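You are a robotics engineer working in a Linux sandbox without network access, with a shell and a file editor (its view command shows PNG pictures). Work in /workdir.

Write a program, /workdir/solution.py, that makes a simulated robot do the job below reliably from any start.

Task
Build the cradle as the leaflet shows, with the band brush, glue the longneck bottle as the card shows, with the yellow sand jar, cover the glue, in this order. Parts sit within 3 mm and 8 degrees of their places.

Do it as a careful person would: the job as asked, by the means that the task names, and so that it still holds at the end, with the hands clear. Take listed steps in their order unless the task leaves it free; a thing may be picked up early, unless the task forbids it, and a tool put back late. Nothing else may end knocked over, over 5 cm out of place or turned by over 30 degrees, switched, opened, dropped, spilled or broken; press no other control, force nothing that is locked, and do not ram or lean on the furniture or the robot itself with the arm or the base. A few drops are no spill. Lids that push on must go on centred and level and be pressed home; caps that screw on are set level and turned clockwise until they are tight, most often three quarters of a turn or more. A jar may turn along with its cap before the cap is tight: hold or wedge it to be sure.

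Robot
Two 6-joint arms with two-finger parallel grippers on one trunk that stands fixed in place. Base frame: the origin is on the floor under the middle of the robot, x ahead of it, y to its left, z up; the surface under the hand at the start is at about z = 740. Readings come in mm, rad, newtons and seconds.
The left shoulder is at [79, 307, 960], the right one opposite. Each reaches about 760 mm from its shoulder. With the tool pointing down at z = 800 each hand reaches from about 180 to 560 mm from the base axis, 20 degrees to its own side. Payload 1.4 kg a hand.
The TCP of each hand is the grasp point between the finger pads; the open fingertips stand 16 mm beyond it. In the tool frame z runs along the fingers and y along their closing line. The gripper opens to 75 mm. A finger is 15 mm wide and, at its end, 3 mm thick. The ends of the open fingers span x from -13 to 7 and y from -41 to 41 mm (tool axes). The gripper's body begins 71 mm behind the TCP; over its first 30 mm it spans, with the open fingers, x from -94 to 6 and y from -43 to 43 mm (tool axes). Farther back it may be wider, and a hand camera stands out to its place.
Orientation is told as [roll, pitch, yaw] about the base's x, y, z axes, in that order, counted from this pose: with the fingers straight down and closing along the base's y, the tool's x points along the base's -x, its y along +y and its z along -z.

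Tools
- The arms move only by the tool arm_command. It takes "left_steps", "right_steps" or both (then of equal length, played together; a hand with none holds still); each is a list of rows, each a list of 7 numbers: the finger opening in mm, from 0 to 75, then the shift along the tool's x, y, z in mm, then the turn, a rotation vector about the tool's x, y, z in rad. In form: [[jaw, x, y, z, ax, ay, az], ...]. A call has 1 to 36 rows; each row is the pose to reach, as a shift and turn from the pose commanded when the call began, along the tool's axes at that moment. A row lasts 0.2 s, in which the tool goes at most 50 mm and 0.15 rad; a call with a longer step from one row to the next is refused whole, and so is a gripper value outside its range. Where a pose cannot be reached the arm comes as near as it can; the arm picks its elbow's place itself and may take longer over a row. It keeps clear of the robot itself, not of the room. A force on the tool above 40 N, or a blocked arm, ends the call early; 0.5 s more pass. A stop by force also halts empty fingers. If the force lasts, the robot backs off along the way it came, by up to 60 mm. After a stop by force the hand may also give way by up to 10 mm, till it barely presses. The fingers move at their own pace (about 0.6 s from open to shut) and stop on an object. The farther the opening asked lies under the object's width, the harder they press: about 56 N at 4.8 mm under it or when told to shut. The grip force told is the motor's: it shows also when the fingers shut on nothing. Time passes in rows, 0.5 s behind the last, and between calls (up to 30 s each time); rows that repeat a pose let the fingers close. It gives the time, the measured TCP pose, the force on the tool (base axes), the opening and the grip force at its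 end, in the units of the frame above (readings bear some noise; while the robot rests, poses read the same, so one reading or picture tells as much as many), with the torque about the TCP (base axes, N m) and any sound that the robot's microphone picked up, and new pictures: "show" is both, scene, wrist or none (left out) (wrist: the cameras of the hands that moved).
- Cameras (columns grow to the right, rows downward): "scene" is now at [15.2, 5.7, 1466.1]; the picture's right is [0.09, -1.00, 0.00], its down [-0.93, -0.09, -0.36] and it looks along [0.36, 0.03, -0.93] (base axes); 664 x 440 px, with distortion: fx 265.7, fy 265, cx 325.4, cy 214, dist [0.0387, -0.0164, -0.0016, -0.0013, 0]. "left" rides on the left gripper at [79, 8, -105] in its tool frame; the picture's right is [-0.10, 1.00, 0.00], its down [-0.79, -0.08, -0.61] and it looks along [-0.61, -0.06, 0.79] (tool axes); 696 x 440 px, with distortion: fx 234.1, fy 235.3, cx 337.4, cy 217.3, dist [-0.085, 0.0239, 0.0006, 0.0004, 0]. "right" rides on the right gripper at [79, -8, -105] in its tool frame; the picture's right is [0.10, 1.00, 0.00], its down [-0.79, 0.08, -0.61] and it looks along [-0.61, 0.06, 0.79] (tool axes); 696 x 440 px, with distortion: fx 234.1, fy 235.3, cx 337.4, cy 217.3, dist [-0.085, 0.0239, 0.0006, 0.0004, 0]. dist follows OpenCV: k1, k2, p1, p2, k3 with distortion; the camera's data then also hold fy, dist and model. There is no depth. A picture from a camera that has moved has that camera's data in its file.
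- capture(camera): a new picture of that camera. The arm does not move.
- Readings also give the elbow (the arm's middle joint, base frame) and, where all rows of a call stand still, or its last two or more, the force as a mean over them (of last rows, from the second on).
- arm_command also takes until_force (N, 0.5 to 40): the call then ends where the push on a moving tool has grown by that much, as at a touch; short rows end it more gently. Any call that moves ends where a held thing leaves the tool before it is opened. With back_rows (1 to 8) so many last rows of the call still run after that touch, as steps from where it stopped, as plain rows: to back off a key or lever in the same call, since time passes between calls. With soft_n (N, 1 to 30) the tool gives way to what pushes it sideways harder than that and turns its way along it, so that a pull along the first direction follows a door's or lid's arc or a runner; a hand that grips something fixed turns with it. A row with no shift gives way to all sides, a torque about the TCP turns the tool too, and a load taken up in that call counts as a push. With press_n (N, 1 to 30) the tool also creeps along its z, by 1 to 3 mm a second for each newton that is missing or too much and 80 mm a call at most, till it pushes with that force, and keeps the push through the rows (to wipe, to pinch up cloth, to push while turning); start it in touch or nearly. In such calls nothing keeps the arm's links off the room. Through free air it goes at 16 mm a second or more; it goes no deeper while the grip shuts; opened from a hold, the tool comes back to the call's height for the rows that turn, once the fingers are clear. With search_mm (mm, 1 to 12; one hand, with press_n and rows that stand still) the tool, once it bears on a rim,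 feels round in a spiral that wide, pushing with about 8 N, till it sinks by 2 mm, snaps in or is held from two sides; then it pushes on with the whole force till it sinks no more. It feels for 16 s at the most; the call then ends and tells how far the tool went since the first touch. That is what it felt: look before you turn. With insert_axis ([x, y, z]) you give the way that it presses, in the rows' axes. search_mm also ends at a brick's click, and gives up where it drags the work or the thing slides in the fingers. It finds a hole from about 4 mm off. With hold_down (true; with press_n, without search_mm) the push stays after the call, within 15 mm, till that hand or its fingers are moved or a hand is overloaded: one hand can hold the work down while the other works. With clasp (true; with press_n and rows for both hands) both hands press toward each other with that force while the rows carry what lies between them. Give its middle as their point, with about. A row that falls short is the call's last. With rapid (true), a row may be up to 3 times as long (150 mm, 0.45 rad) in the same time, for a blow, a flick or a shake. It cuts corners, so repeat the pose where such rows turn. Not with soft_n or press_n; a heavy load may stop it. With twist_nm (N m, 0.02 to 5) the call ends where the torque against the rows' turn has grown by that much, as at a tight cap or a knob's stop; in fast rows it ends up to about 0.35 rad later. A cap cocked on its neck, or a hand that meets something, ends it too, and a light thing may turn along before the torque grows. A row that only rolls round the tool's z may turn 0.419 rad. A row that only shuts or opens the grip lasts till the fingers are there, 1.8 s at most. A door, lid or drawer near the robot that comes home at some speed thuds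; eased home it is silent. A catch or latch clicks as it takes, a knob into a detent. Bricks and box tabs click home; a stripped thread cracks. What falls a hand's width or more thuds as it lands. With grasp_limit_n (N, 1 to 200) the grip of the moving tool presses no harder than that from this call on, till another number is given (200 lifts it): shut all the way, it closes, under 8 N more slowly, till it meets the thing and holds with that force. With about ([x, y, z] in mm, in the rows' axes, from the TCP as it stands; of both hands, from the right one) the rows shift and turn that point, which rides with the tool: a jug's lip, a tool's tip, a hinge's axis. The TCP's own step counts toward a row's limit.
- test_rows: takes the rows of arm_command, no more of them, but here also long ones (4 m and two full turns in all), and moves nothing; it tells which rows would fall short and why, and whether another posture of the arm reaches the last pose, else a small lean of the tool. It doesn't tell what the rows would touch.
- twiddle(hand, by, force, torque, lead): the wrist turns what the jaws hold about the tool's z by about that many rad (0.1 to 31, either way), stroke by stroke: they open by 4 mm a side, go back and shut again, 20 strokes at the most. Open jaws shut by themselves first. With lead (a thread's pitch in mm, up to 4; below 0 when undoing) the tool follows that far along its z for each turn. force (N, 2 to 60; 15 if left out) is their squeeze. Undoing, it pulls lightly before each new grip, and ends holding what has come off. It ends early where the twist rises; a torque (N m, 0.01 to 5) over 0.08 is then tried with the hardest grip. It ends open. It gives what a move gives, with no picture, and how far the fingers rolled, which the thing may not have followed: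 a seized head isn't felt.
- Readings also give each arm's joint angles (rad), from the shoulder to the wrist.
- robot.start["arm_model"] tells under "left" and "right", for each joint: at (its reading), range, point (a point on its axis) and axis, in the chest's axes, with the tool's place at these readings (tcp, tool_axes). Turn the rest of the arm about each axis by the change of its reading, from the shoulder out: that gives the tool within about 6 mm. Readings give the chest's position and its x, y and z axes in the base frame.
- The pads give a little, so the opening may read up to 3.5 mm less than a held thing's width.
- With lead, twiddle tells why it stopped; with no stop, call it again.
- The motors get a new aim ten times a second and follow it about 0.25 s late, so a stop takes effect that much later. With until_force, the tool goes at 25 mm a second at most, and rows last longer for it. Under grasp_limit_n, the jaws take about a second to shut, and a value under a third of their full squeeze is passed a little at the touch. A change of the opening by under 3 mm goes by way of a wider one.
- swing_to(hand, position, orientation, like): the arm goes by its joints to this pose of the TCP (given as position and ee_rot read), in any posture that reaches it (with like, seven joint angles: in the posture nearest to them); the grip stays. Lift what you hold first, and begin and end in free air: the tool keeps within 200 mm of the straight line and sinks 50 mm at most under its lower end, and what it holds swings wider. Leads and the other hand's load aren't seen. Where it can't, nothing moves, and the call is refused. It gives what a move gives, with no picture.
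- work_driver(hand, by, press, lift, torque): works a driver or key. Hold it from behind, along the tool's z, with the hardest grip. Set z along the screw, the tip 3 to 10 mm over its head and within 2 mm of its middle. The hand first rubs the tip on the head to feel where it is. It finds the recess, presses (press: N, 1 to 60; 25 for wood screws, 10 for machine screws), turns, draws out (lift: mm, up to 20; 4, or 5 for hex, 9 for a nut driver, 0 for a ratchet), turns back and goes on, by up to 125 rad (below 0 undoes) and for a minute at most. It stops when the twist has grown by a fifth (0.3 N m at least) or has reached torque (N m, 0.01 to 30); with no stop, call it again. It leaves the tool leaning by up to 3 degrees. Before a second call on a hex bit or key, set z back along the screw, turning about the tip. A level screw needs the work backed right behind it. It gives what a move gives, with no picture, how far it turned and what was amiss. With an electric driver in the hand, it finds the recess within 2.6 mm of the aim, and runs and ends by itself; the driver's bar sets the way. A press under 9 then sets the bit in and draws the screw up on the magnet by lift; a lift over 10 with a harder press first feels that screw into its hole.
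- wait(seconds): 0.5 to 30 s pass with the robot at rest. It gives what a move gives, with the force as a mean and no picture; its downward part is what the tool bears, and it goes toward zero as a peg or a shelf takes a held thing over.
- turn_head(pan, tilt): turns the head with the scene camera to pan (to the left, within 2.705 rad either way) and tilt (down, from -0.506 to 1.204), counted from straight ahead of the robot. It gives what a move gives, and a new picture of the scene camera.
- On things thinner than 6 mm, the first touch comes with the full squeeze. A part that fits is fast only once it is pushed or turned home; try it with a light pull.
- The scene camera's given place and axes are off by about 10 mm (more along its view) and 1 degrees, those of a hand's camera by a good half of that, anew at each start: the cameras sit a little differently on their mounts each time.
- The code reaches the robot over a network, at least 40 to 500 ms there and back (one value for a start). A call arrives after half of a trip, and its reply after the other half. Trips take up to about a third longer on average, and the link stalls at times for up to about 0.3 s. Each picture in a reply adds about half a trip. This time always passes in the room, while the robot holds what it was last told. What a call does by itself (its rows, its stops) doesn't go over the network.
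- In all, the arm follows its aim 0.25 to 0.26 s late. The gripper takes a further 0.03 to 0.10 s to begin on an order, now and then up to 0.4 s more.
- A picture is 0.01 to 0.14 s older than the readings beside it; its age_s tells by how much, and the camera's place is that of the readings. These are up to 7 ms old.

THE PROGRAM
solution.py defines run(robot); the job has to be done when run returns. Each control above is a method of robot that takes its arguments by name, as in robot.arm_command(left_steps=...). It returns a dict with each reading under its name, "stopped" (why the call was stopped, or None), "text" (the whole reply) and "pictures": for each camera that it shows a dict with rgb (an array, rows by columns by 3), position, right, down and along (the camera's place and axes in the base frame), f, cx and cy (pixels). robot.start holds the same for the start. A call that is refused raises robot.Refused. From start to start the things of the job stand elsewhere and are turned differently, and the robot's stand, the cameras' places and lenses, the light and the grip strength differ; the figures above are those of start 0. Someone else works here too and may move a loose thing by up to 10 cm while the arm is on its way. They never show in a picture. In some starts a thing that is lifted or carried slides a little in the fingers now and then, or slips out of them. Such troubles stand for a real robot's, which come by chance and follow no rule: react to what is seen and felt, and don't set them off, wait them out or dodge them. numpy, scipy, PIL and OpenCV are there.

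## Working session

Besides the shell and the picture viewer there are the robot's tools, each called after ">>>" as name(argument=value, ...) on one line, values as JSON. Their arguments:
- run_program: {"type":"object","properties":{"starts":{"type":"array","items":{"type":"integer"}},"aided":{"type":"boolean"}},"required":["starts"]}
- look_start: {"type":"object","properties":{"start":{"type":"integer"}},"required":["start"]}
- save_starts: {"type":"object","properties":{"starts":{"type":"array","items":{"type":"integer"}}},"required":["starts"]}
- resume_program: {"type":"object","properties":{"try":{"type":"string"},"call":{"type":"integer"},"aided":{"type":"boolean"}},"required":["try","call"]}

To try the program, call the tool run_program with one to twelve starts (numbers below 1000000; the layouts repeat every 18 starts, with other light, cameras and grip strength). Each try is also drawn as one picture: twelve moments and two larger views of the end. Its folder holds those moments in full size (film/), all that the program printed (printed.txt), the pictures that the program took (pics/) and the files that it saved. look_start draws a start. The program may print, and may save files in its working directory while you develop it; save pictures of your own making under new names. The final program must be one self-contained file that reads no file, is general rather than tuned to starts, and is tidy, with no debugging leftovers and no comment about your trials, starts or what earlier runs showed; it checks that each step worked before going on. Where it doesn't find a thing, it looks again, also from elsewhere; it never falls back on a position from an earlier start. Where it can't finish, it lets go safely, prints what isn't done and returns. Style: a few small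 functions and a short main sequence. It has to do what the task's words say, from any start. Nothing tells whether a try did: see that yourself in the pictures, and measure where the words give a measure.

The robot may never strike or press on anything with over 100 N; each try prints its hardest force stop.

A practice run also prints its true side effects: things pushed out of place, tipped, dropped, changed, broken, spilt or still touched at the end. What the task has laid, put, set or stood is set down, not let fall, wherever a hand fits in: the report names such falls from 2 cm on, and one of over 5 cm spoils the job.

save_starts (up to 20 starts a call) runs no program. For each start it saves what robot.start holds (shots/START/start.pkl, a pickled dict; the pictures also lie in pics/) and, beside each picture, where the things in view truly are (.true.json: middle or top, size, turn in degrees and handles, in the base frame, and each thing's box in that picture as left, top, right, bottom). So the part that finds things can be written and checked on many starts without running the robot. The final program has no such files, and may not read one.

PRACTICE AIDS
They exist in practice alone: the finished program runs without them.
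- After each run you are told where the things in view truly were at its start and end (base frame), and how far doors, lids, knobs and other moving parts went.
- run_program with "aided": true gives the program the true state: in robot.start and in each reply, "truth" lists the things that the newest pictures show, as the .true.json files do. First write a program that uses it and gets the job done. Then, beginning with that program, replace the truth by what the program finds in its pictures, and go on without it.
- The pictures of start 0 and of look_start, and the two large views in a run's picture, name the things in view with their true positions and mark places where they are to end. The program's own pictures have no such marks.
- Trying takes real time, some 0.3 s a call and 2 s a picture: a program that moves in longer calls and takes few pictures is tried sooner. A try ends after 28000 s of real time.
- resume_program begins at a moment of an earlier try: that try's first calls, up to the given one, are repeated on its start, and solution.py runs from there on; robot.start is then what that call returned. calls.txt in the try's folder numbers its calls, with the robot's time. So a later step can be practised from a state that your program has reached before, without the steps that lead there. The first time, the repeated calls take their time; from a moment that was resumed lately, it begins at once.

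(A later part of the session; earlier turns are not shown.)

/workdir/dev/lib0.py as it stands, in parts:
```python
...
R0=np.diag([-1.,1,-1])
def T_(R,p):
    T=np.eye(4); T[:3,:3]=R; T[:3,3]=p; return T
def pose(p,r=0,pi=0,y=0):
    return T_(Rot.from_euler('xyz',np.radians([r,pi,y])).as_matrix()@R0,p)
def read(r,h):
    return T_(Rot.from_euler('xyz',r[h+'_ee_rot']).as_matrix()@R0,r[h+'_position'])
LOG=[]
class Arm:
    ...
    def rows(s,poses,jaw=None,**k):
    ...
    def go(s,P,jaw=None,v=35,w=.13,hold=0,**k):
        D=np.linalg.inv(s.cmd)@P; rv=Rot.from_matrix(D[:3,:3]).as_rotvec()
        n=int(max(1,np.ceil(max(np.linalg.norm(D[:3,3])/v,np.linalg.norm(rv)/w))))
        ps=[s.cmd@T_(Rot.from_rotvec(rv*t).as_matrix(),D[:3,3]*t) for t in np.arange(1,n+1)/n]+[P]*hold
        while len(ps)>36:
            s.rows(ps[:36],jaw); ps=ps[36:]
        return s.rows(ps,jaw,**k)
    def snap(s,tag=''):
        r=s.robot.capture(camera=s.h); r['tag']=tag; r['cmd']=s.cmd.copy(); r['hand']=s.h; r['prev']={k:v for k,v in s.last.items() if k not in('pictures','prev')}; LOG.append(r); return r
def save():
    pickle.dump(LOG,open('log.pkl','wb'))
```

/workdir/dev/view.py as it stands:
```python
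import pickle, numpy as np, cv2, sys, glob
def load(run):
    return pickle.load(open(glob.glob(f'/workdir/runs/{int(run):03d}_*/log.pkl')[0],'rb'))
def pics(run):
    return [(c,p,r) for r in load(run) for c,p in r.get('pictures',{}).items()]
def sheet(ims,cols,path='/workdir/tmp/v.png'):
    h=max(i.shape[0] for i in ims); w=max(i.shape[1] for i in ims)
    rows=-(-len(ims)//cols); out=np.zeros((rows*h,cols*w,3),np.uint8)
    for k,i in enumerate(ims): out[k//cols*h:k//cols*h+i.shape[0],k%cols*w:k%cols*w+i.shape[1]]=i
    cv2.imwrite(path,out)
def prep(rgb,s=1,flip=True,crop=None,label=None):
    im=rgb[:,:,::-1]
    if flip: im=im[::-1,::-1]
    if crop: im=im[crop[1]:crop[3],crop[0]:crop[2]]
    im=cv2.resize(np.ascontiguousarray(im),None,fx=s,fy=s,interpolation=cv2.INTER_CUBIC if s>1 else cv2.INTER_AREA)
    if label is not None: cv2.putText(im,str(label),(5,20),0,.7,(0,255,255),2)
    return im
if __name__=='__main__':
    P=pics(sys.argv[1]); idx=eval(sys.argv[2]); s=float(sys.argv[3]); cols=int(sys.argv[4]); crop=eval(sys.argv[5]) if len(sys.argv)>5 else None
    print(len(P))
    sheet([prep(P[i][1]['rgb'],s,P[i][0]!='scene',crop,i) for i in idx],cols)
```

```bash
cd /workdir; cat > dev/e1.py <<'E'
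def run(robot):
    L=Arm(robot,'left'); R=Arm(robot,'right')
    LOG.append(robot.start)
    L.go(pose([400,220,1000],0,-50,0))
    n=np.array([-.848*.988,.848*.156,.53])
    for u,s in ((100,270),(-90,270),(20,190),(120,190),(100,110),(-100,110)):
        p=np.array([652,151,742])+u*np.array([.156,.988,0])+s*np.array([.524,-.083,.848])+42*n
        L.go(pose(p,0,-50,-9)); L.snap()
    L.go(pose([450,200,980],0,-10,0))
    # parts
    for p,a in (([500,440,880],(0,0,0)),([500,340,880],(0,0,0)),([370,430,880],(0,0,0)),([390,300,860],(0,0,0)),
                ([430,250,880],(0,0,45)),([490,265,850],(0,-20,80)),([500,330,890],(0,-10,90)),([500,400,890],(0,0,90)),
                ([500,450,920],(0,0,0)),([490,530,880],(0,-10,-80)),([490,520,810],(0,-25,-85)),([370,530,830],(0,-20,-85)),([370,500,920],(0,0,0)),
                ([470,140,920],(0,0,0)),([470,140,820],(0,0,0)),([470,55,820],(0,0,0)),([470,-20,820],(0,0,0)),([490,55,870],(0,10,0))):
        r=L.go(pose(p,*a)); print(p,r['left_position'],r['left_joint angles']); L.snap()
    L.go(pose([350,350,970]))
    for p,a in (([540,-250,900],(0,0,0)),([540,-320,860],(0,-20,0)),([480,-170,830],(0,0,0)),([480,-300,830],(0,0,0)),([480,-440,810],(0,0,0)),([440,-440,800],(0,-35,0)),([460,-440,830],(0,-10,-60)),
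                ([400,-400,900],(0,0,0)),([330,-347,880],(0,0,0)),([360,-189,870],(0,0,0)),([300,-189,860],(0,-20,20))):
        r=R.go(pose(p,*a)); print(p,r['right_position'],r['right_joint angles']); R.snap()
    save()
E
cat dev/lib0.py dev/e1.py > solution.py
```

```text
(no output)
```

>>> run_program(starts=[1], aided=true)

```text
start 1: the program ran to its end; ended at 71 s after 73 calls; force stops 0; side effects: none; picture: runs/004_start1/film.png
truly, at the start (base frame, mm): cradle bed middle [445.0, 55.0, 748.0], turned -90.0 degrees; roller cheek middle [500.0, 474.0, 767.0], turned -85.0 degrees; roller cheek middle [505.0, 420.0, 767.0], turned -85.0 degrees; rubber roller middle [324.0, 427.0, 762.0], turned -46.0 degrees; rubber roller middle [378.0, 431.0, 762.0], turned -46.0 degrees; end stop middle [509.0, 365.0, 789.0], turned -85.0 degrees; neck fork middle [514.0, 305.0, 780.0], turned -85.0 degrees; catch pan middle [367.0, 300.0, 757.0], turned -85.0 degrees; sand guard middle [426.0, 435.0, 794.0], turned -85.0 degrees; longneck bottle middle [543.0, -253.0, 779.0], turned 106.0 degrees; crank cork middle [460.0, -443.0, 751.0], turned 114.0 degrees; band brush middle [470.0, -212.0, 765.0], turned 90.0 degrees; yellow sand jar middle [345.0, -189.0, 779.0], turned -53.0 degrees; glue jar middle [308.0, -347.0, 787.0], turned 104.0 degrees; cradle parts tray middle [433.0, 374.0, 761.0], turned -85.0 degrees; bottle and brush tray middle [515.0, -255.0, 761.0], turned -90.0 degrees
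truly, at the end (base frame, mm): cradle bed middle [444.0, 49.0, 748.0], turned -91.0 degrees; roller cheek middle [516.0, 443.0, 767.0], turned -91.0 degrees; roller cheek middle [515.0, 388.0, 767.0], turned -91.0 degrees; rubber roller middle [336.0, 412.0, 762.0], turned -1.0 degrees; rubber roller middle [391.0, 412.0, 762.0], turned -1.0 degrees; end stop middle [524.0, 337.0, 789.0], turned -91.0 degrees; neck fork middle [510.0, 273.0, 780.0], turned -91.0 degrees; catch pan middle [367.0, 281.0, 757.0], turned -91.0 degrees; sand guard middle [444.0, 410.0, 794.0], turned -91.0 degrees; longneck bottle middle [543.0, -253.0, 779.0], turned 106.0 degrees; crank cork middle [460.0, -443.0, 751.0], turned 114.0 degrees; band brush middle [470.0, -212.0, 765.0], turned 90.0 degrees; yellow sand jar middle [345.0, -189.0, 779.0], turned -53.0 degrees; glue jar middle [308.0, -347.0, 787.0], turned 104.0 degrees; cradle parts tray middle [440.0, 349.0, 761.0], turned -91.0 degrees; bottle and brush tray middle [515.0, -255.0, 761.0], turned -90.0 degrees
534, 0.881, 0.0, 0.949, 1.279, 1.562, -0.482]
[500, 340, 880] [429.7, 443.1, 874.8] [-0.335, 0.73, 0.0, 1.253, 1.187, 1.564, -0.339]
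[370, 430, 880] [298.8, 527.1, 875.3] [-0.684, 0.442, 0.0, 1.707, 1.019, 1.567, -0.623]
[390, 300, 860] [320.2, 401.0, 855.9] [-0.323, 0.321, 0.0, 1.967, 0.883, 1.564, -0.33]
[430, 250, 880] [363.0, 354.0, 879.2] [-0.253, 0.328, 0.0, 1.847, 0.949, 1.562, 0.527]
[490, 265, 850] [415.4, 365.7, 850.9] [-0.154, 0.414, 0.0, 1.829, 0.813, 1.878, 1.22]
[500, 330, 890] [433.5, 436.8, 890.6] [-0.379, 0.499, 0.0, 1.534, 1.026, 1.752, 1.234]
[500, 400, 890] [433.0, 513.5, 888.5] [-0.595, 0.698, 0.0, 1.239, 1.162, 1.604, 1.051]
[500, 450, 920] [427.5, 556.7, 927.1] [-0.56, 0.941, 0.0, 0.658, 1.513, 1.58, -0.483]
[490, 530, 880] [388.9, 574.5, 897.7] [-0.665, 0.901, 0.0, 0.857, 1.614, 1.393, -1.691]
[490, 520, 810] [389.9, 574.1, 898.0] [-0.665, 0.899, 0.0, 0.855, 1.614, 1.384, -1.695]
[370, 530, 830] [373.3, 568.0, 902.6] [-0.681, 0.819, 0.0, 0.983, 1.606, 1.386, -1.847]
[370, 500, 920] [408.4, 583.4, 961.6] [-0.581, 0.862, 0.0, 0.675, 1.515, 1.709, -0.541]
[470, 140, 920] [500.7, 315.1, 913.9] [0.016, 0.979, 0.0, 0.651, 1.524, 1.723, 0.063]
[470, 140, 820] [490.7, 333.6, 830.9] [-0.017, 0.96, 0.0, 1.028, 1.196, 1.744, 0.061]
[470, 55, 820] [496.1, 260.2, 804.3] [0.143, 1.045, 0.0, 0.976, 1.183, 1.756, 0.182]
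[470, -20, 820] [509.0, 209.2, 799.3] [0.251, 1.196, 0.0, 0.703, 1.316, 1.792, 0.302]
[490, 55, 870] [513.7, 205.9, 809.0] [0.234, 1.333, 0.0, 0.393, 1.511, 1.73, 0.305]
[540, -250, 900] [509.0, -275.3, 913.2] [0.051, 1.0, 0.0, 0.604, 1.518, 1.569, 0.035]
[540, -320, 860] [489.4, -341.4, 858.5] [-0.096, 0.606, 0.0, 1.506, 0.766, 1.557, -0.063]
[480, -170, 830] [450.8, -194.1, 844.9] [0.241, 0.733, 0.0, 1.358, 1.016, 1.571, 0.216]
[480, -300, 830] [443.5, -322.5, 832.4] [-0.054, 0.733, 0.0, 1.421, 1.016, 1.576, -0.023]
[480, -440, 810] [446.4, -463.6, 826.7] [-0.363, 0.824, 0.0, 1.274, 1.021, 1.578, -0.335]
[440, -440, 800] [391.7, -458.4, 798.9] [-0.515, 0.365, 0.0, 2.218, 0.093, 1.311, -0.421]
[460, -440, 830] [428.9, -466.1, 845.2] [-0.445, 0.564, 0.0, 1.628, 0.759, 1.656, 0.562]
[400, -400, 900] [363.4, -424.7, 899.0] [-0.346, 0.431, 0.0, 1.627, 1.107, 1.578, -0.314]
[330, -347, 880] [291.0, -372.6, 889.6] [-0.253, 0.143, 0.0, 2.046, 0.986, 1.578, -0.265]
[360, -189, 870] [320.7, -215.9, 880.4] [0.272, 0.246, 0.0, 1.953, 0.948, 1.569, 0.241]
[300, -189, 860] [261.5, -209.8, 870.5] [0.412, -0.236, 0.0, 2.471, 0.592, 1.581, 0.089]
```

```bash
cd /workdir; python3 dev/view.py 4 "range(3,9)" 2 2 "(140,200,560,440)"
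```

```text
38
```

View /workdir/tmp/v.png

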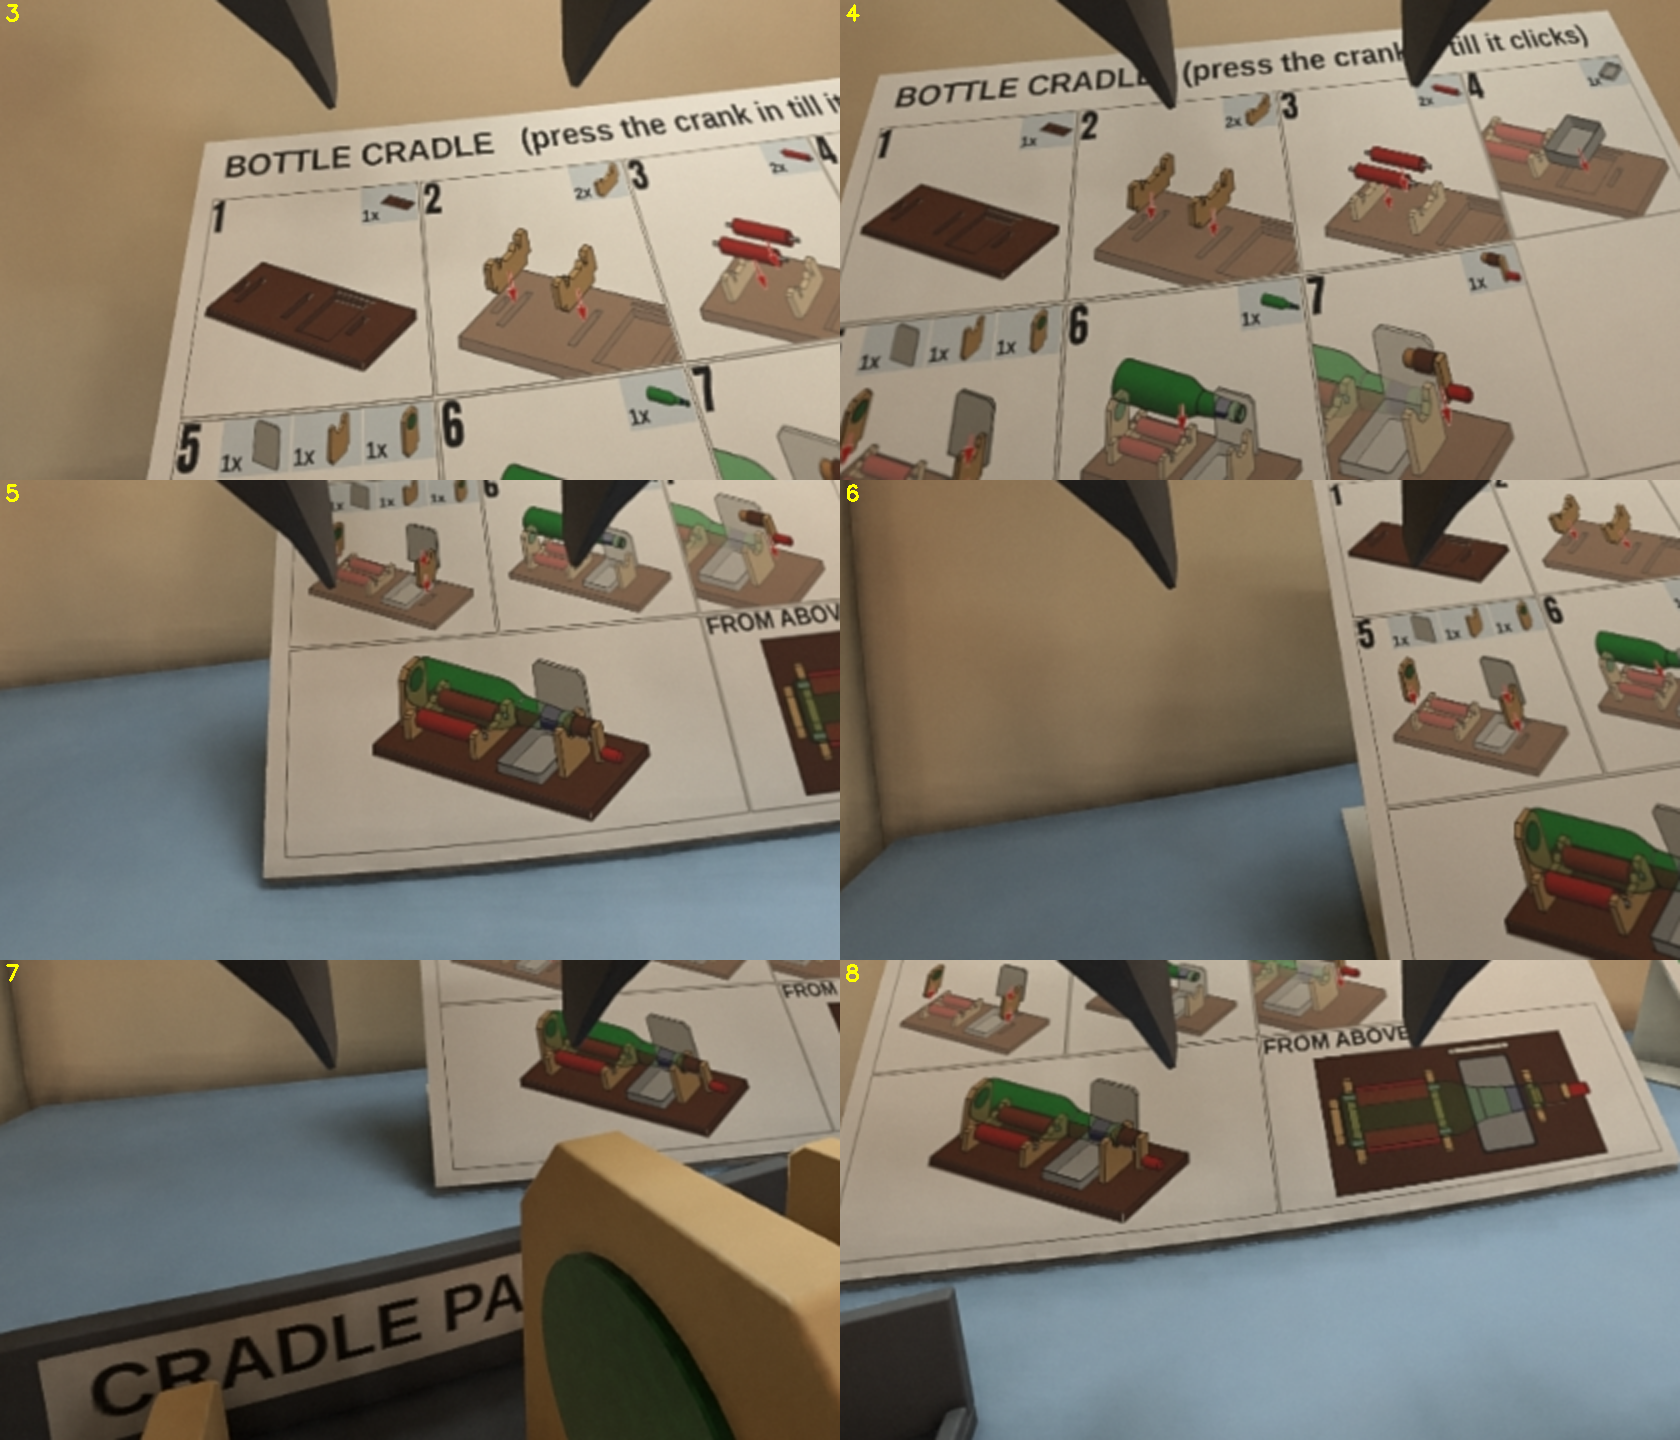

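```bash
cd /workdir; python3 - <<'E'
import sys; sys.path.insert(0,'dev')
from view import *
L=load(4)
std={'stopped', 'text', 'time_s', 'left_position', 'left_ee_rot', 'left_wrist_force', 'left_wrist_torque', 'left_gripper_width', 'left_finger_force', 'left_joint angles', 'left_elbow', 'right_position', 'right_ee_rot', 'right_wrist_force', 'right_wrist_torque', 'right_gripper_width', 'right_finger_force', 'right_joint angles', 'right_elbow', "left joints allow a turn about the tool's z of","right joints allow a turn about the tool's z of", 'chest position', 'chest axes', 'head pan, tilt', 'truth', 'pictures', 'cmd', 'hand'}
for r in L[1:44]:
    if 'taken' in r: continue
    ex={k:v for k,v in r.items() if k not in std}
    print(r['cmd'][:3,3].round(),r[r['hand']+'_position'],r['stopped'],ex)
E
```

```text
[ 400.  220. 1000.] [394.5, 218.7, 1003.0] None {}
[774. 233. 993.] [704.3, 227.0, 1007.5] None {'left hand out of reach, approached as far as the arm can': 'row 9 (row 9: the arm is stretched; short by 9.0 mm and 0.0 rad)'}
[744.  45. 993.] [684.3, 150.1, 997.8] None {'left hand out of reach, approached as far as the arm can': 'row 3 (row 3: the arm is stretched; short by 21.0 mm and 0.0 rad)'}
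[719. 161. 925.] [650.3, 273.1, 895.0] None {}
[735. 259. 925.] [674.0, 376.5, 943.3] None {}
[690. 246. 858.] [615.0, 357.3, 834.2] None {}
[659.  49. 858.] [592.5, 154.1, 843.9] None {}
[450. 200. 980.] [387.6, 302.0, 966.4] None {}
[500. 440. 880.] [432.9, 542.3, 881.3] None {}
[500. 340. 880.] [429.7, 443.1, 874.8] None {}
[370. 430. 880.] [298.8, 527.1, 875.3] None {}
[390. 300. 860.] [320.2, 401.0, 855.9] None {}
[430. 250. 880.] [363.0, 354.0, 879.2] None {}
[490. 265. 850.] [415.4, 365.7, 850.9] None {}
[500. 330. 890.] [433.5, 436.8, 890.6] None {}
[500. 400. 890.] [433.0, 513.5, 888.5] None {}
[500. 450. 920.] [427.5, 556.7, 927.1] None {}
[490. 530. 880.] [388.9, 574.5, 897.7] None {}
[490. 520. 810.] [389.9, 574.1, 898.0] None {'left hand out of reach, approached as far as the arm can': 'row 1 (row 1: joint 6 at its end (1 is at the shoulder); short by 18.0 mm and 0.087 rad)'}
[370. 530. 830.] [373.3, 568.0, 902.6] None {'left hand out of reach, approached as far as the arm can': 'row 1 (row 1: joint 6 at its end (1 is at the shoulder); short by 11.0 mm and 0.017 rad)'}
[370. 500. 920.] [408.4, 583.4, 961.6] None {'left hand out of reach, approached as far as the arm can': 'row 12 (row 12: joint 4 at its end (1 is at the shoulder); short by 7.0 mm and 0.105 rad)'}
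[470. 140. 920.] [500.7, 315.1, 913.9] None {'left hand out of reach, approached as far as the arm can': 'row 9 (row 9: joint 4 at its end (1 is at the shoulder); short by 23.0 mm and 0.0 rad)'}
[470. 140. 820.] [490.7, 333.6, 830.9] None {}
```

```bash
cd /workdir; cat > tmp/k1.py <<'E'
import sys; sys.path.insert(0,'dev')
from view import *
from lib0 import *
def fkm(m,q):
    T=T_(np.array(m['tool_axes']).T,m['tcp'])
    for j in range(6,-1,-1):
        if j==2: continue
        R=Rot.from_rotvec(np.array(m['axis'][j])*(q[j]-m['at'][j])).as_matrix(); p=np.array(m['point'][j])
        T=T_(R,p-R@p)@T
    return T
def zero(m,q):
    T=np.eye(4); out=[]
    for j in (0,1,3,4,5,6):
        out.append(((T@[*m['point'][j],1])[:3].round(1),(T[:3,:3]@m['axis'][j]).round(3)))
        R=Rot.from_rotvec(np.array(m['axis'][j])*(q[j]-m['at'][j])).as_matrix(); p=np.array(m['point'][j])
        T=T@T_(R,p-R@p)
    return out
np.set_printoptions(suppress=True,linewidth=200)
for s in (0,1,7):
    d=pickle.load(open(f'shots/{s}/start.pkl','rb'))
    for h in ('left','right'):
        m=d['arm_model'][h]; q=[0,0,0,np.pi/2,np.pi/2,np.pi/2,0]
        print(s,h,*[a for a,b in zero(m,q)],fkm(m,q)[:3,3].round(1),d['chest position'])
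        if s==0: print(*[b for a,b in zero(m,q)],fkm(m,q)[:3,:3].round(4))
L=load(4)
for r in L[1::6]:
    if 'taken' in r: continue
    h=r['hand']; T=fkm(L[0]['arm_model'][h],r[h+'_joint angles']); T[:3,3]+=r['chest position']
    print((T[:3,3]-r[h+'_position']).round(1),Rot.from_matrix(T[:3,:3]@read(r,h)[:3,:3].T).as_rotvec().round(4))
for s in range(18):
    d=pickle.load(open(f'shots/{s}/start.pkl','rb'))
    o=[]
    for h in ('left','right'):
        p=d['pictures'][h]; T=read(d,h); C=np.linalg.inv(T)@T_(np.c_[p['right'],p['down'],p['along']],p['position'])
        o+=[C[:3,3].round(1),Rot.from_matrix(C[:3,:3]).as_rotvec().round(3)]
    print(s,*o,p['f'],p['cx'],p['cy'],p['rgb'].shape[:2],d['pictures']['scene']['f'],d['pictures']['scene']['rgb'].shape[:2],d['pictures']['scene']['position'])
E
python3 tmp/k1.py
```

```text
0 left [ 60.  300.  -40.9] [ 80. 300.   0.] [ 80.  299.9 264. ] [325. 300. 324.] [364.5 300.  249.9] [325.  300.  214.7] [281.  300.   83.7] [0.1, -0.2, 960.0]
[ 0.  0. -1.] [-0.  1.  0.] [-0.  1.  0.] [-0.  1.  0.] [ 1.  0. -0.] [ 0. -0.  1.] [[-1.      0.     -0.0001]
 [ 0.      1.      0.0001]
 [ 0.     -0.     -1.    ]]
0 right [  60.  -300.   -40.9] [  80. -300.    0.] [  80.  -300.   263.9] [ 325. -300.  324.] [ 364.5 -299.9  250. ] [ 325.  -300.   214.7] [ 281.1 -300.1   83.7] [0.1, -0.2, 960.0]
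[0. 0. 1.] [-0.  1.  0.] [-0.  1. -0.] [-0.  1. -0.] [-1. -0. -0.] [ 0. -0. -1.] [[-1.     -0.0001  0.0001]
 [-0.0002  1.0001 -0.0001]
 [-0.     -0.     -1.    ]]
1 left [ 60.  300.  -40.9] [ 80. 300.   0.] [ 80. 300. 264.] [325.  299.9 323.9] [364.5 300.  250. ] [325.1 300.  214.7] [281.  299.9  83.7] [0.1, -0.1, 959.9]
1 right [  60.  -300.   -40.9] [  79.9 -300.     0. ] [  80.  -299.9  264. ] [ 325. -300.  324.] [ 364.5 -300.   250. ] [ 324.9 -300.   214.7] [ 281.  -300.    83.7] [0.1, -0.1, 959.9]
7 left [ 60.  300.  -40.9] [ 80. 300.   0.] [ 80.1 300.  264. ] [325.  299.9 324. ] [364.5 300.  250. ] [325.  300.  214.7] [281.  300.   83.7] [0.1, 0.1, 960.2]
7 right [  60.  -300.   -40.9] [  80. -300.    0.] [  80. -300.  264.] [ 325. -300.  324.] [ 364.6 -300.   250. ] [ 325.  -300.   214.7] [ 281.  -300.    83.7] [0.1, 0.1, 960.2]
[ 0.   0.1 -0.2] [-0.0004  0.001  -0.0006]
[ 0.3 -0.1  0.2] [ 0.0006 -0.0017 -0.0001]
[-0.   0.3 -0.4] [-0.0002  0.0005  0.0006]
[ 0.7 -0.2  0.1] [ 0.0011 -0.0028 -0.002 ]
[-0.5 -0.4  0.1] [ 0.0012  0.0005 -0.0009]
[-0.7 -0.3 -0.3] [-0.0007  0.0028  0.0002]
[ 0.  -0.5 -0.8] [-0.0016 -0.0007 -0.0006]
0 [  79.8    9.4 -103.4] [-0.499 -0.548  1.602] [  79.9   -6.9 -105.7] [-0.535 -0.484  1.414] 234.1 337.4 217.3 (440, 696) 265.7 (440, 664) [  15.2    5.7 1466.1]
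1 [  79.3    5.9 -103.3] [-0.496 -0.548  1.604] [  79.3   -8.9 -105.5] [-0.533 -0.484  1.417] 234.1 337.4 217.3 (440, 696) 268.4 (440, 664) [  27.1    5.2 1475.7]
2 [  80.9    6.7 -103.2] [-0.496 -0.547  1.601] [  80.    -8.5 -105.5] [-0.531 -0.483  1.415] 234.1 337.4 217.3 (440, 696) 269.2 (440, 664) [  33.8   11.5 1483.1]
3 [  80.3    6.7 -104. ] [-0.498 -0.545  1.6  ] [  79.4   -8.6 -105.4] [-0.536 -0.483  1.415] 234.1 337.4 217.3 (440, 696) 292.5 (440, 664) [  19.9   11.9 1470.3]
4 [  79.2    6.1 -103.3] [-0.497 -0.547  1.602] [  78.9   -9.1 -105.5] [-0.533 -0.482  1.415] 234.1 337.4 217.3 (440, 696) 296.1 (440, 664) [  22.    -9.3 1471.6]
5 [  80.4    6.5 -103.6] [-0.499 -0.548  1.6  ] [  79.4   -8.6 -105.2] [-0.533 -0.485  1.415] 234.1 337.4 217.3 (440, 696) 281.9 (440, 664) [  26.5    3.1 1475. ]
6 [  80.8    8.3 -103.3] [-0.496 -0.548  1.601] [  80.5   -7.9 -105.4] [-0.535 -0.485  1.415] 234.1 337.4 217.3 (440, 696) 284.4 (440, 664) [  33.4   -4.4 1481.8]
7 [  77.9    8.5 -103.2] [-0.497 -0.548  1.602] [  78.5   -6.9 -105.6] [-0.532 -0.484  1.416] 234.1 337.4 217.3 (440, 696) 284.0 (440, 664) [  39.8   -0.4 1489.4]
8 [  78.2    6.8 -103.7] [-0.495 -0.546  1.605] [  78.3   -8.3 -105.4] [-0.531 -0.483  1.418] 234.1 337.4 217.3 (440, 696) 275.1 (440, 664) [  23.6  -19.4 1474.8]
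9 [  80.9    7.8 -103.2] [-0.496 -0.548  1.602] [  80.2   -8.2 -105.7] [-0.533 -0.484  1.416] 234.1 337.4 217.3 (440, 696) 325.1 (440, 664) [  30.3   11.4 1479.4]
10 [  78.6    8.3 -103.9] [-0.498 -0.549  1.6  ] [  78.7   -7.2 -105.6] [-0.535 -0.485  1.415] 234.1 337.4 217.3 (440, 696) 270.0 (440, 664) [  28.7   -2.8 1477. ]
11 [ 77.4   6.8 -99.6] [-0.497 -0.548  1.604] [  79.8   -8.5 -105.3] [-0.535 -0.484  1.417] 234.1 337.4 217.3 (440, 696) 346.3 (440, 664) [  30.     9.  1478.8]
12 [  79.4    6.6 -103.9] [-0.499 -0.547  1.604] [  79.    -8.4 -105.2] [-0.535 -0.485  1.417] 234.1 337.4 217.3 (440, 696) 281.3 (440, 664) [  23.6    3.9 1472.5]
13 [  79.6    6.5 -102.6] [-0.499 -0.549  1.6  ] [  79.5   -8.8 -105.5] [-0.536 -0.484  1.415] 234.1 337.4 217.3 (440, 696) 300.6 (440, 664) [  32.   -11.5 1481.2]
14 [  80.1    6.6 -103.7] [-0.498 -0.545  1.602] [  79.6   -8.5 -105.2] [-0.534 -0.483  1.415] 234.1 337.4 217.3 (440, 696) 311.2 (440, 664) [  29.7   -8.4 1478.3]
15 [  77.5    7.7 -103.4] [-0.496 -0.547  1.603] [  77.7   -7.6 -105.1] [-0.533 -0.483  1.416] 234.1 337.4 217.3 (440, 696) 281.0 (440, 664) [  26.5  -15.  1476.3]
16 [  80.4    8.1 -103.6] [-0.496 -0.547  1.601] [  79.7   -8.1 -105.6] [-0.533 -0.483  1.416] 234.1 337.4 217.3 (440, 696) 317.0 (440, 664) [  20.    -1.8 1469.4]
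17 [  79.2    9.7 -103.1] [-0.498 -0.548  1.604] [  79.7   -6.7 -105.7] [-0.533 -0.484  1.417] 234.1 337.4 217.3 (440, 696) 313.3 (440, 664) [  23.     6.2 1472.1]
```

```bash
cd /workdir; cat >> dev/lib0.py <<'E'
def rx(a): c,s=np.cos(a),np.sin(a); return np.array([[1,0,0,0],[0,c,-s,0],[0,s,c,0],[0,0,0,1.]])
def ry(a): c,s=np.cos(a),np.sin(a); return np.array([[c,0,s,0],[0,1,0,0],[-s,0,c,0],[0,0,0,1.]])
def rz(a): c,s=np.cos(a),np.sin(a); return np.array([[c,-s,0,0],[s,c,0,0],[0,0,1,0],[0,0,0,1.]])
def tr(x=0,y=0,z=0): T=np.eye(4); T[:3,3]=x,y,z; return T
SIDE={'left':1,'right':-1}
LINK=[(0,0,0),(20,0,0),(0,0,264),(245,0,60),(0,0,-74),(0,0,0)]
AX=[2,1,1,1,0,2]
TOOL=T_(R0,[-44,0,-166.3])
LO=np.array([-2.5,-1.536,-1.536,-3.107,-1.536,-2.059]); HI=np.array([2.5,2.059,1.483,-.035,1.536,2.059])
def joints(r,h):
    q=r[h+'_joint angles']; s=SIDE[h]
    return np.array([-s*q[0],q[1],q[3]-np.pi/2,q[4]-np.pi/2,s*(q[5]-np.pi/2),s*q[6]])
def chain(h,a):
    T=tr(60,300*SIDE[h],960); out=[]
    for j in range(6):
        T=T@tr(*LINK[j])@(rx,ry,rz)[AX[j]](a[j]); out.append(T)
    return out+[T@TOOL]
def fk(h,a): return chain(h,a)[-1]
def jac(h,a):
    F=chain(h,a); p=F[-1][:3,3]
    return np.array([np.r_[np.cross(F[j][:3,AX[j]],p-F[j][:3,3]),F[j][:3,AX[j]]] for j in range(6)]).T
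def ik(h,T,margin=0.0):
    W=tr(-60,-300*SIDE[h],-960)@T@np.linalg.inv(TOOL)
    a1=np.arctan2(W[1,3],W[0,3]); W=rz(-a1)@W
    a5=-np.arcsin(np.clip(W[1,2],-1,1)); ph=np.arctan2(W[0,2],W[2,2]); a6=np.arctan2(W[1,0],W[1,1])
    x=W[0,3]-20+74*np.sin(ph); z=W[2,3]+74*np.cos(ph); l=np.hypot(245,60)
    c=(x*x+z*z-264**2-l*l)/(2*264*l)
    if abs(c)>1: return None
    e=np.arccos(c); a2=np.arctan2(x,z)-np.arctan2(l*np.sin(e),264+l*c); a3=e-np.arctan2(245,60)
    a=np.array([a1,a2,a3,ph-a2-a3,a5,a6])
    return a if (a>LO+margin).all() and (a<HI-margin).all() else None
def goj(A,a,**k):
    a0=ik(A.h,A.cmd,-1); 
    n=1
    while True:
        ps=[fk(A.h,a0+(a-a0)*t) for t in np.arange(n+1)/n]
        if all(np.linalg.norm(p[:3,3]-q[:3,3])<40 and Rot.from_matrix(p[:3,:3].T@q[:3,:3]).magnitude()<.14 for p,q in zip(ps,ps[1:])): break
        n+=1
    return A.rows(ps[1:],**k)
def gop(A,P,**k):
    a=ik(A.h,P,.02)
    if a is None: print('unreachable',P[:3,3]); return None
    return goj(A,a,**k)
E
cat > dev/e1.py <<'E'
def run(robot):
    L=Arm(robot,'left'); R=Arm(robot,'right')
    LOG.append(robot.start)
    t=time.time()
    for A,p in ((L,[420,200,900]),(R,[420,-250,900])):
        P=pose(p,0,-20,0)
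        r=robot.swing_to(hand=A.h,position=p,orientation=[0,float(np.radians(-20)),0]); A.cmd=P
        a=ik(A.h,P)
        step=np.array([.002,.002,.002,.006,.006,.006])
        for k in [*range(1,13),*range(11,-13,-1),*range(-11,13)]:
            goj(A,a+step*k)
        rng=np.random.default_rng(0)
        for i in range(12):
            b=a+rng.normal(size=6)*.05
            goj(A,b); 
            r=robot.wait(seconds=1); r['cmd']=A.cmd; r['hand']=A.h; LOG.append(r)
    print(time.time()-t)
    save()
E
cat dev/lib0.py dev/e1.py > solution.py
```

```text
(no output)
```

>>> run_program(starts=[1])

```text
start 1: the program ran to its end; ended at 163 s after 170 calls; force stops 0; side effects: none; picture: runs/005_start1/film.png
truly, at the start (base frame, mm): cradle bed middle [445.0, 55.0, 748.0], turned -90.0 degrees; roller cheek middle [500.0, 474.0, 767.0], turned -85.0 degrees; roller cheek middle [505.0, 420.0, 767.0], turned -85.0 degrees; rubber roller middle [324.0, 427.0, 762.0], turned -46.0 degrees; rubber roller middle [378.0, 431.0, 762.0], turned -46.0 degrees; end stop middle [509.0, 365.0, 789.0], turned -85.0 degrees; neck fork middle [514.0, 305.0, 780.0], turned -85.0 degrees; catch pan middle [367.0, 300.0, 757.0], turned -85.0 degrees; sand guard middle [426.0, 435.0, 794.0], turned -85.0 degrees; longneck bottle middle [543.0, -253.0, 779.0], turned 106.0 degrees; crank cork middle [460.0, -443.0, 751.0], turned 114.0 degrees; band brush middle [470.0, -212.0, 765.0], turned 90.0 degrees; yellow sand jar middle [345.0, -189.0, 779.0], turned -53.0 degrees; glue jar middle [308.0, -347.0, 787.0], turned 104.0 degrees; cradle parts tray middle [433.0, 374.0, 761.0], turned -85.0 degrees; bottle and brush tray middle [515.0,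 -255.0, 761.0], turned -90.0 degrees
truly, at the end (base frame, mm): cradle bed middle [445.0, 55.0, 748.0], turned -90.0 degrees; roller cheek middle [500.0, 474.0, 767.0], turned -85.0 degrees; roller cheek middle [505.0, 420.0, 767.0], turned -85.0 degrees; rubber roller middle [324.0, 427.0, 762.0], turned -46.0 degrees; rubber roller middle [378.0, 431.0, 762.0], turned -46.0 degrees; end stop middle [509.0, 365.0, 789.0], turned -85.0 degrees; neck fork middle [514.0, 305.0, 780.0], turned -85.0 degrees; catch pan middle [367.0, 300.0, 757.0], turned -85.0 degrees; sand guard middle [426.0, 435.0, 794.0], turned -85.0 degrees; longneck bottle middle [543.0, -253.0, 779.0], turned 106.0 degrees; crank cork middle [460.0, -443.0, 751.0], turned 114.0 degrees; band brush middle [470.0, -212.0, 765.0], turned 90.0 degrees; yellow sand jar middle [345.0, -189.0, 779.0], turned -53.0 degrees; bottle and brush tray middle [515.0, -255.0, 761.0], turned -90.0 degrees; glue jar middle [308.0, -347.0, 787.0], turned 104.0 degrees; cradle parts tray middle [433.0, 374.0, 761.0], turned -85.0 degrees
229.1973204612732
```

```bash
cd /workdir; python3 -c "import matplotlib; print(matplotlib.__version__)"; python3 -c "import mujoco" ; pip list 2>/dev/null | head -30; which gcc g++ cc
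```

```text
Traceback (most recent call last):
  File "<string>", line 1, in <module>
    import matplotlib; print(matplotlib.__version__)
    ^^^^^^^^^^^^^^^^^
ModuleNotFoundError: No module named 'matplotlib'
which: no gcc in (/usr/local/sbin:/usr/local/bin:/usr/sbin:/usr/bin:/sbin:/bin)
which: no g++ in (/usr/local/sbin:/usr/local/bin:/usr/sbin:/usr/bin:/sbin:/bin)
which: no cc in (/usr/local/sbin:/usr/local/bin:/usr/sbin:/usr/bin:/sbin:/bin)
```

```bash
cd /workdir; cat >> dev/view.py <<'E'
COL=[(255,0,0),(0,150,0),(0,0,255),(0,160,200),(200,0,200),(160,160,0),(0,0,0)]
def plot(series,title='',w=420,h=280,line=True):
    im=np.full((h,w,3),255,np.uint8)
    X=np.concatenate([np.asarray(s[0],float) for s in series]); Y=np.concatenate([np.asarray(s[1],float) for s in series])
    x0,x1,y0,y1=np.nanmin(X),np.nanmax(X)+1e-9,np.nanmin(Y),np.nanmax(Y)+1e-9
    f=lambda x,y:(int(45+(x-x0)/(x1-x0)*(w-55)),int(h-20-(y-y0)/(y1-y0)*(h-40)))
    for t in np.linspace(0,1,5):
        x=x0+t*(x1-x0); y=y0+t*(y1-y0)
        cv2.line(im,f(x,y0),f(x,y1),(225,)*3); cv2.line(im,f(x0,y),f(x1,y),(225,)*3)
        cv2.putText(im,f'{x:.4g}',(f(x,y0)[0]-20,h-5),0,.35,(0,0,0)); cv2.putText(im,f'{y:.4g}',(0,f(x0,y)[1]+3),0,.35,(0,0,0))
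    for k,(xs,ys) in enumerate(series):
        P=[f(x,y) for x,y in zip(xs,ys) if np.isfinite(y)]
        for p in P: cv2.circle(im,p,2,COL[k%7],-1)
        if line: cv2.polylines(im,[np.array(P)],False,COL[k%7],1,cv2.LINE_AA)
    cv2.putText(im,title,(50,14),0,.45,(0,0,0))
    return im
E
cat > tmp/f1.py <<'E'
import sys; sys.path.insert(0,'dev')
from view import *
from lib0 import *
np.set_printoptions(suppress=True,linewidth=200,precision=1)
L=load(5)[1:]; ims=[]
for h in SIDE:
    rs=[r for r in L if r['hand']==h]
    C=np.array([ik(h,r['cmd']) for r in rs]); Q=np.array([ik(h,read(r,h)) for r in rs]); Q2=np.array([joints(r,h) for r in rs])
    tau=np.array([jac(h,q).T@np.r_[np.array(r[h+'_wrist_force'])/1000,r[h+'_wrist_torque']] for q,r in zip(Q,rs)])
    print('noise',(Q-Q2).std(0)*1000)
    for j in range(6):
        ims.append(plot([(1000*(C[:60,j]-C[23,j]),1000*(Q[:60,j]-C[23,j]))],f'{h} {j}',280,220))
        k=np.polyfit((Q-C)[:,j],tau[:,j],1); print(j,'kp',k.round(2).tolist(),'res mrad',np.std(tau[:,j]-np.polyval(k,(Q-C)[:,j]))/k[0]*1000)
    for i in range(60,84,2): print((C[i]-C[i-1])*1000,(Q[i]-C[i])*1000,(Q[i+1]-Q[i])*1000)
sheet(ims,6)
E
python3 tmp/f1.py
```

```text
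noise [0.6 0.8 1.  1.2 0.8 0.6]
0 kp [15.05, 0.01] res mrad 12.391684514799216
1 kp [12.23, 0.03] res mrad 25.17919369817949
2 kp [32.58, 0.03] res mrad 10.34725088298637
3 kp [10.39, -0.0] res mrad 29.13323193313823
4 kp [2.52, -0.01] res mrad 35.60950537009714
5 kp [1.62, 0.0] res mrad 23.293885427029252
[-17.7 -30.6   8.  -66.8 -98.8 -53.9] [  3.3  13.8 -17.8  24.4  22.2  22.2] [-0.4 -1.3  1.5 -3.2 -9.3 -2.8]
[ 58.9  54.  -67.2 -68.5  -4.4 -16. ] [ -7.3 -19.8  15.3  27.7  11.5  17.8] [-0.7  0.6  0.2 -5.6  1.3 -0.8]
[-181.5  -58.3  -27.1   26.7    4.   -17.9] [-4.2 30.6 16.5 -4.6  6.1 18.6] [-1.5 -1.1 -5.1  2.3  0.9 -0.9]
[136.8  63.1  55.9 104.9  -6.   33.4] [-10.3 -17.3 -17.9 -18.5  14.1 -10.7] [ 1.1  0.4  1.3 10.2 -2.5  3.7]
[  24.6  -47.4  -30.7 -114.4   10.4   -6.6] [-8.6 28.2 14.5 32.2  2.7 -1.5] [  1.5  -1.5  -0.1 -12.5  -2.1  -0.9]
[-95.7 -15.2  29.2  73.1  33.6   6.8] [  1.9  22.7 -12.1 -23.1 -17.  -10. ] [-0.4 -0.4  0.4  6.9  5.8 -0.9]
[ 17.8   4.   47.2  47.6 -73.7  57.9] [ -8.3  18.9 -12.8 -17.1  23.  -23.2] [ 1.5 -0.2  1.1  3.3 -9.   7.7]
[100.   45.5 -26.  -90.4 135.9  22.3] [ -1.  -21.5  12.3  18.8 -25.  -16.7] [ 0.4  1.6 -0.2 -6.9 10.6  5.7]
[ 22.8  26.7   4.6 -44.7 -73.1 -65.2] [ -9.1 -15.9   4.8  23.3  25.2  22.7] [ 0.7 -1.   1.9 -8.7 -7.4 -8.2]
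[-154.5  -46.     3.6   95.2  -59.   -65.9] [ -3.1  26.3   3.  -19.1  16.5  24.4] [-1.3 -0.5  0.4  8.9 -2.  -5.9]
[ 42.6 -78.2  65.5 -59.6  75.7  20.2] [ -5.9  18.2 -16.7  22.4 -22.    0. ] [  0.8  -2.3   4.9 -10.2   6.9  -1.4]
[101.  124.5 -55.3 -85.4 -13.8  47.1] [ -4.9 -11.7  26.8  24.2  -0.5 -19.6] [  0.1  -0.4  -4.3 -11.7   1.2   3.1]
noise [0.7 0.9 1.1 1.1 1.  0.9]
0 kp [18.0, 0.03] res mrad 9.100492078390682
1 kp [15.09, 0.02] res mrad 20.726243099246425
2 kp [31.06, -0.07] res mrad 9.94473050086814
3 kp [10.31, -0.06] res mrad 26.483723050475643
4 kp [3.48, 0.02] res mrad 23.66441512999638
5 kp [1.76, -0.01] res mrad 16.660828338674065
[-17.7 -30.6   8.  -66.8 -98.8 -53.9] [  7.2  15.5 -21.8  25.3  21.5  18.4] [  0.5  -1.    5.5 -10.2 -10.9  -7. ]
[ 58.9  54.  -67.2 -68.5  -4.4 -16. ] [ -0.1 -16.8  16.7  27.7   9.5  11.1] [  0.1  -1.1   1.8 -12.4  -2.9  -0.4]
[-181.5  -58.3  -27.1   26.7    4.   -17.9] [  5.   17.2  26.1 -12.1  -2.7  13. ] [-2.4 -2.5 -0.8 -0.9  1.2 -0.3]
[136.8  63.1  55.9 104.9  -6.   33.4] [ -2.6 -17.5 -16.6 -14.5   4.2 -12.9] [-1.   1.1  2.3  0.5  0.8  0.8]
[  24.6  -47.4  -30.7 -114.4   10.4   -6.6] [-7.2 26.7 17.  33.1 -1.2 -7.2] [  1.2  -3.9  -0.  -10.2  -0.3  -0.4]
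[-95.7 -15.2  29.2  73.1  33.6   6.8] [  3.2  25.6 -14.6 -17.1 -14.9 -11. ] [-0.2 -1.1  2.2  6.3  5.4 -2. ]
[ 17.8   4.   47.2  47.6 -73.7  57.9] [ -6.8  20.4 -10.1 -18.1  13.7 -16.7] [-0.4 -0.6  0.4  6.7  1.1  6.1]
[100.   45.5 -26.  -90.4 135.9  22.3] [ -2.9 -22.9  16.4  20.1 -21.2 -16.6] [ 1.1  3.  -2.8 -7.7  8.9  1. ]
[ 22.8  26.7   4.6 -44.7 -73.1 -65.2] [ -9.5 -16.6   9.5  23.4  26.7  24.8] [  1.8   0.9  -0.1  -8.7 -13.3 -11. ]
[-154.5  -46.     3.6   95.2  -59.   -65.9] [  6.4  23.    3.3 -26.2  11.6  17. ] [-1.7 -5.1  2.   8.1 -3.3 -7.3]
[ 42.6 -78.2  65.5 -59.6  75.7  20.2] [ -1.3  14.4  -9.8  17.8 -14.9  -6.2] [ 2.1 -1.4  7.3 -6.2  2.3 -2. ]
[101.  124.5 -55.3 -85.4 -13.8  47.1] [ -2.1 -14.5  31.6  19.1   2.4 -21.2] [-0.   1.1 -6.3 -8.   0.7  4.3]
```

View /workdir/tmp/v.png

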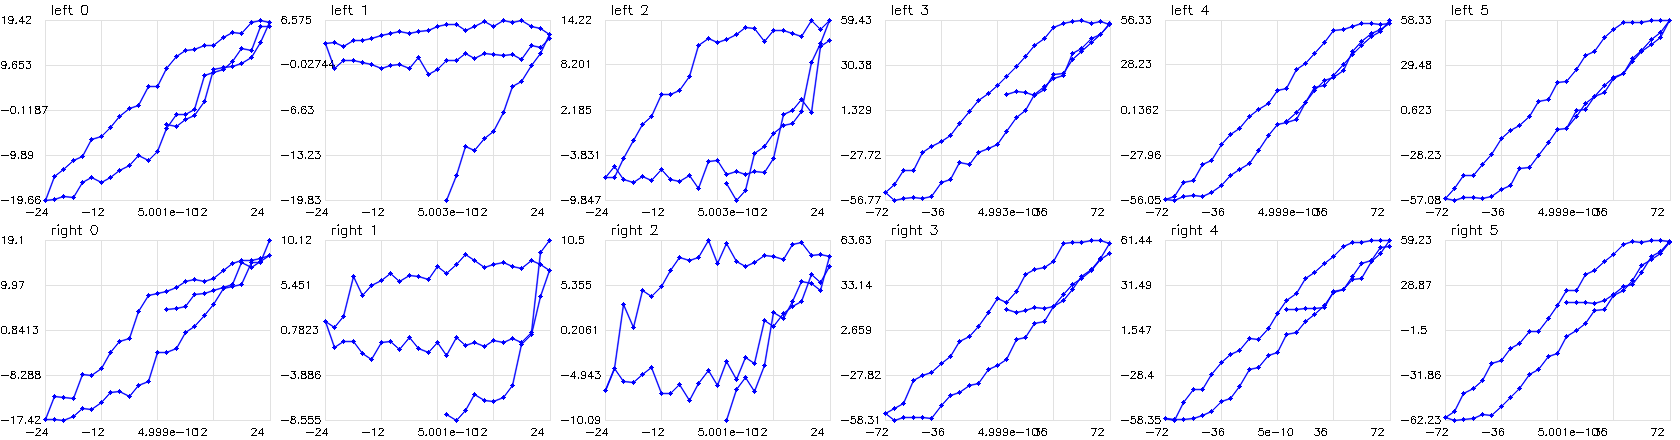

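```bash
cd /workdir; cat > dev/e1.py <<'E'
def thing(robot,name,k=0):
    return [t for t in robot.start['truth'] if t['name']==name][k]
def view(A,target,az,lean,dist,zmin=800):
    """tool leans by lean toward azimuth az; the target lies under the fingertips in the picture"""
    R=(rz(np.radians(az))@ry(-np.radians(lean)))[:3,:3]@R0
    d=R@np.array([-.3,0,.954])
    p=np.array(target)-d*dist-R@[79,0,-105]
    if p[2]<zmin: p=p-d*(zmin-p[2])/-d[2]
    P=T_(R,p)
    if ik(A.h,P,.03) is None: print('skip',target,az,lean); return
    for Q in (A.cmd,P):
        if np.linalg.norm(A.cmd[:3,3]-p)>1 and Q[2,3]<875:
            U=Q.copy(); U[2,3]=880
            if ik(A.h,U,.03) is not None: gop(A,U)
    gop(A,P); A.rows([P]*3); A.snap()
def run(robot):
    L=Arm(robot,'left'); R=Arm(robot,'right')
    LOG.append(robot.start); t=time.time()
    c=lambda n,k=0: np.array(thing(robot,n,k)['centre'])
    b=c('cradle bed')
    for tg,az,le,d,z in ((c('neck fork'),70,35,170,860),(c('neck fork'),0,15,170,860),(c('end stop'),-70,35,170,860),(c('roller cheek',0),-65,40,150,820),(c('roller cheek',0),0,15,190,870),
          (c('sand guard'),0,40,170,870),(c('rubber roller',0),0,0,140,800),(c('rubber roller',0),-55,35,140,800),(c('catch pan'),0,0,160,800),(c('catch pan'),50,30,160,800),
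          (b+[0,100,0],0,0,150,790),(b+[0,-20,0],-20,0,160,790),(b,0,0,260,790),(b,-90,20,260,790),(b,-45,10,240,790),(b,40,20,260,790)):
        view(L,tg,az,le,d,z)
    gop(L,pose([300,400,970]))
    for j in (0,20,45):
        L.rows([L.cmd]*3,j); L.snap()
    bo=c('longneck bottle')
    for tg,az,le,d,z in ((b,0,0,260,790),(b,90,20,260,790),(b+[0,-60,0],45,10,170,790),(bo,0,10,210,850),(bo+[0,-70,0],0,30,160,840),(bo+[0,-110,0],70,45,160,840),(c('band brush')+[0,60,0],0,0,150,800),(c('band brush')+[0,60,0],-60,40,150,800),
          (c('crank cork'),0,0,140,790),(c('crank cork'),20,45,140,790),(c('crank cork'),-60,35,140,790),(c('glue jar'),0,0,200,870),(c('glue jar'),0,35,200,870),(c('yellow sand jar'),0,0,190,860),(c('yellow sand jar'),30,40,180,850)):
        view(R,tg,az,le,d,z)
    gop(R,pose([300,-400,970]))
    for j in (0,20,45):
        R.rows([R.cmd]*3,j); R.snap()
    print(time.time()-t)
    save()
E
cat dev/lib0.py dev/e1.py > solution.py
```

```text
(no output)
```

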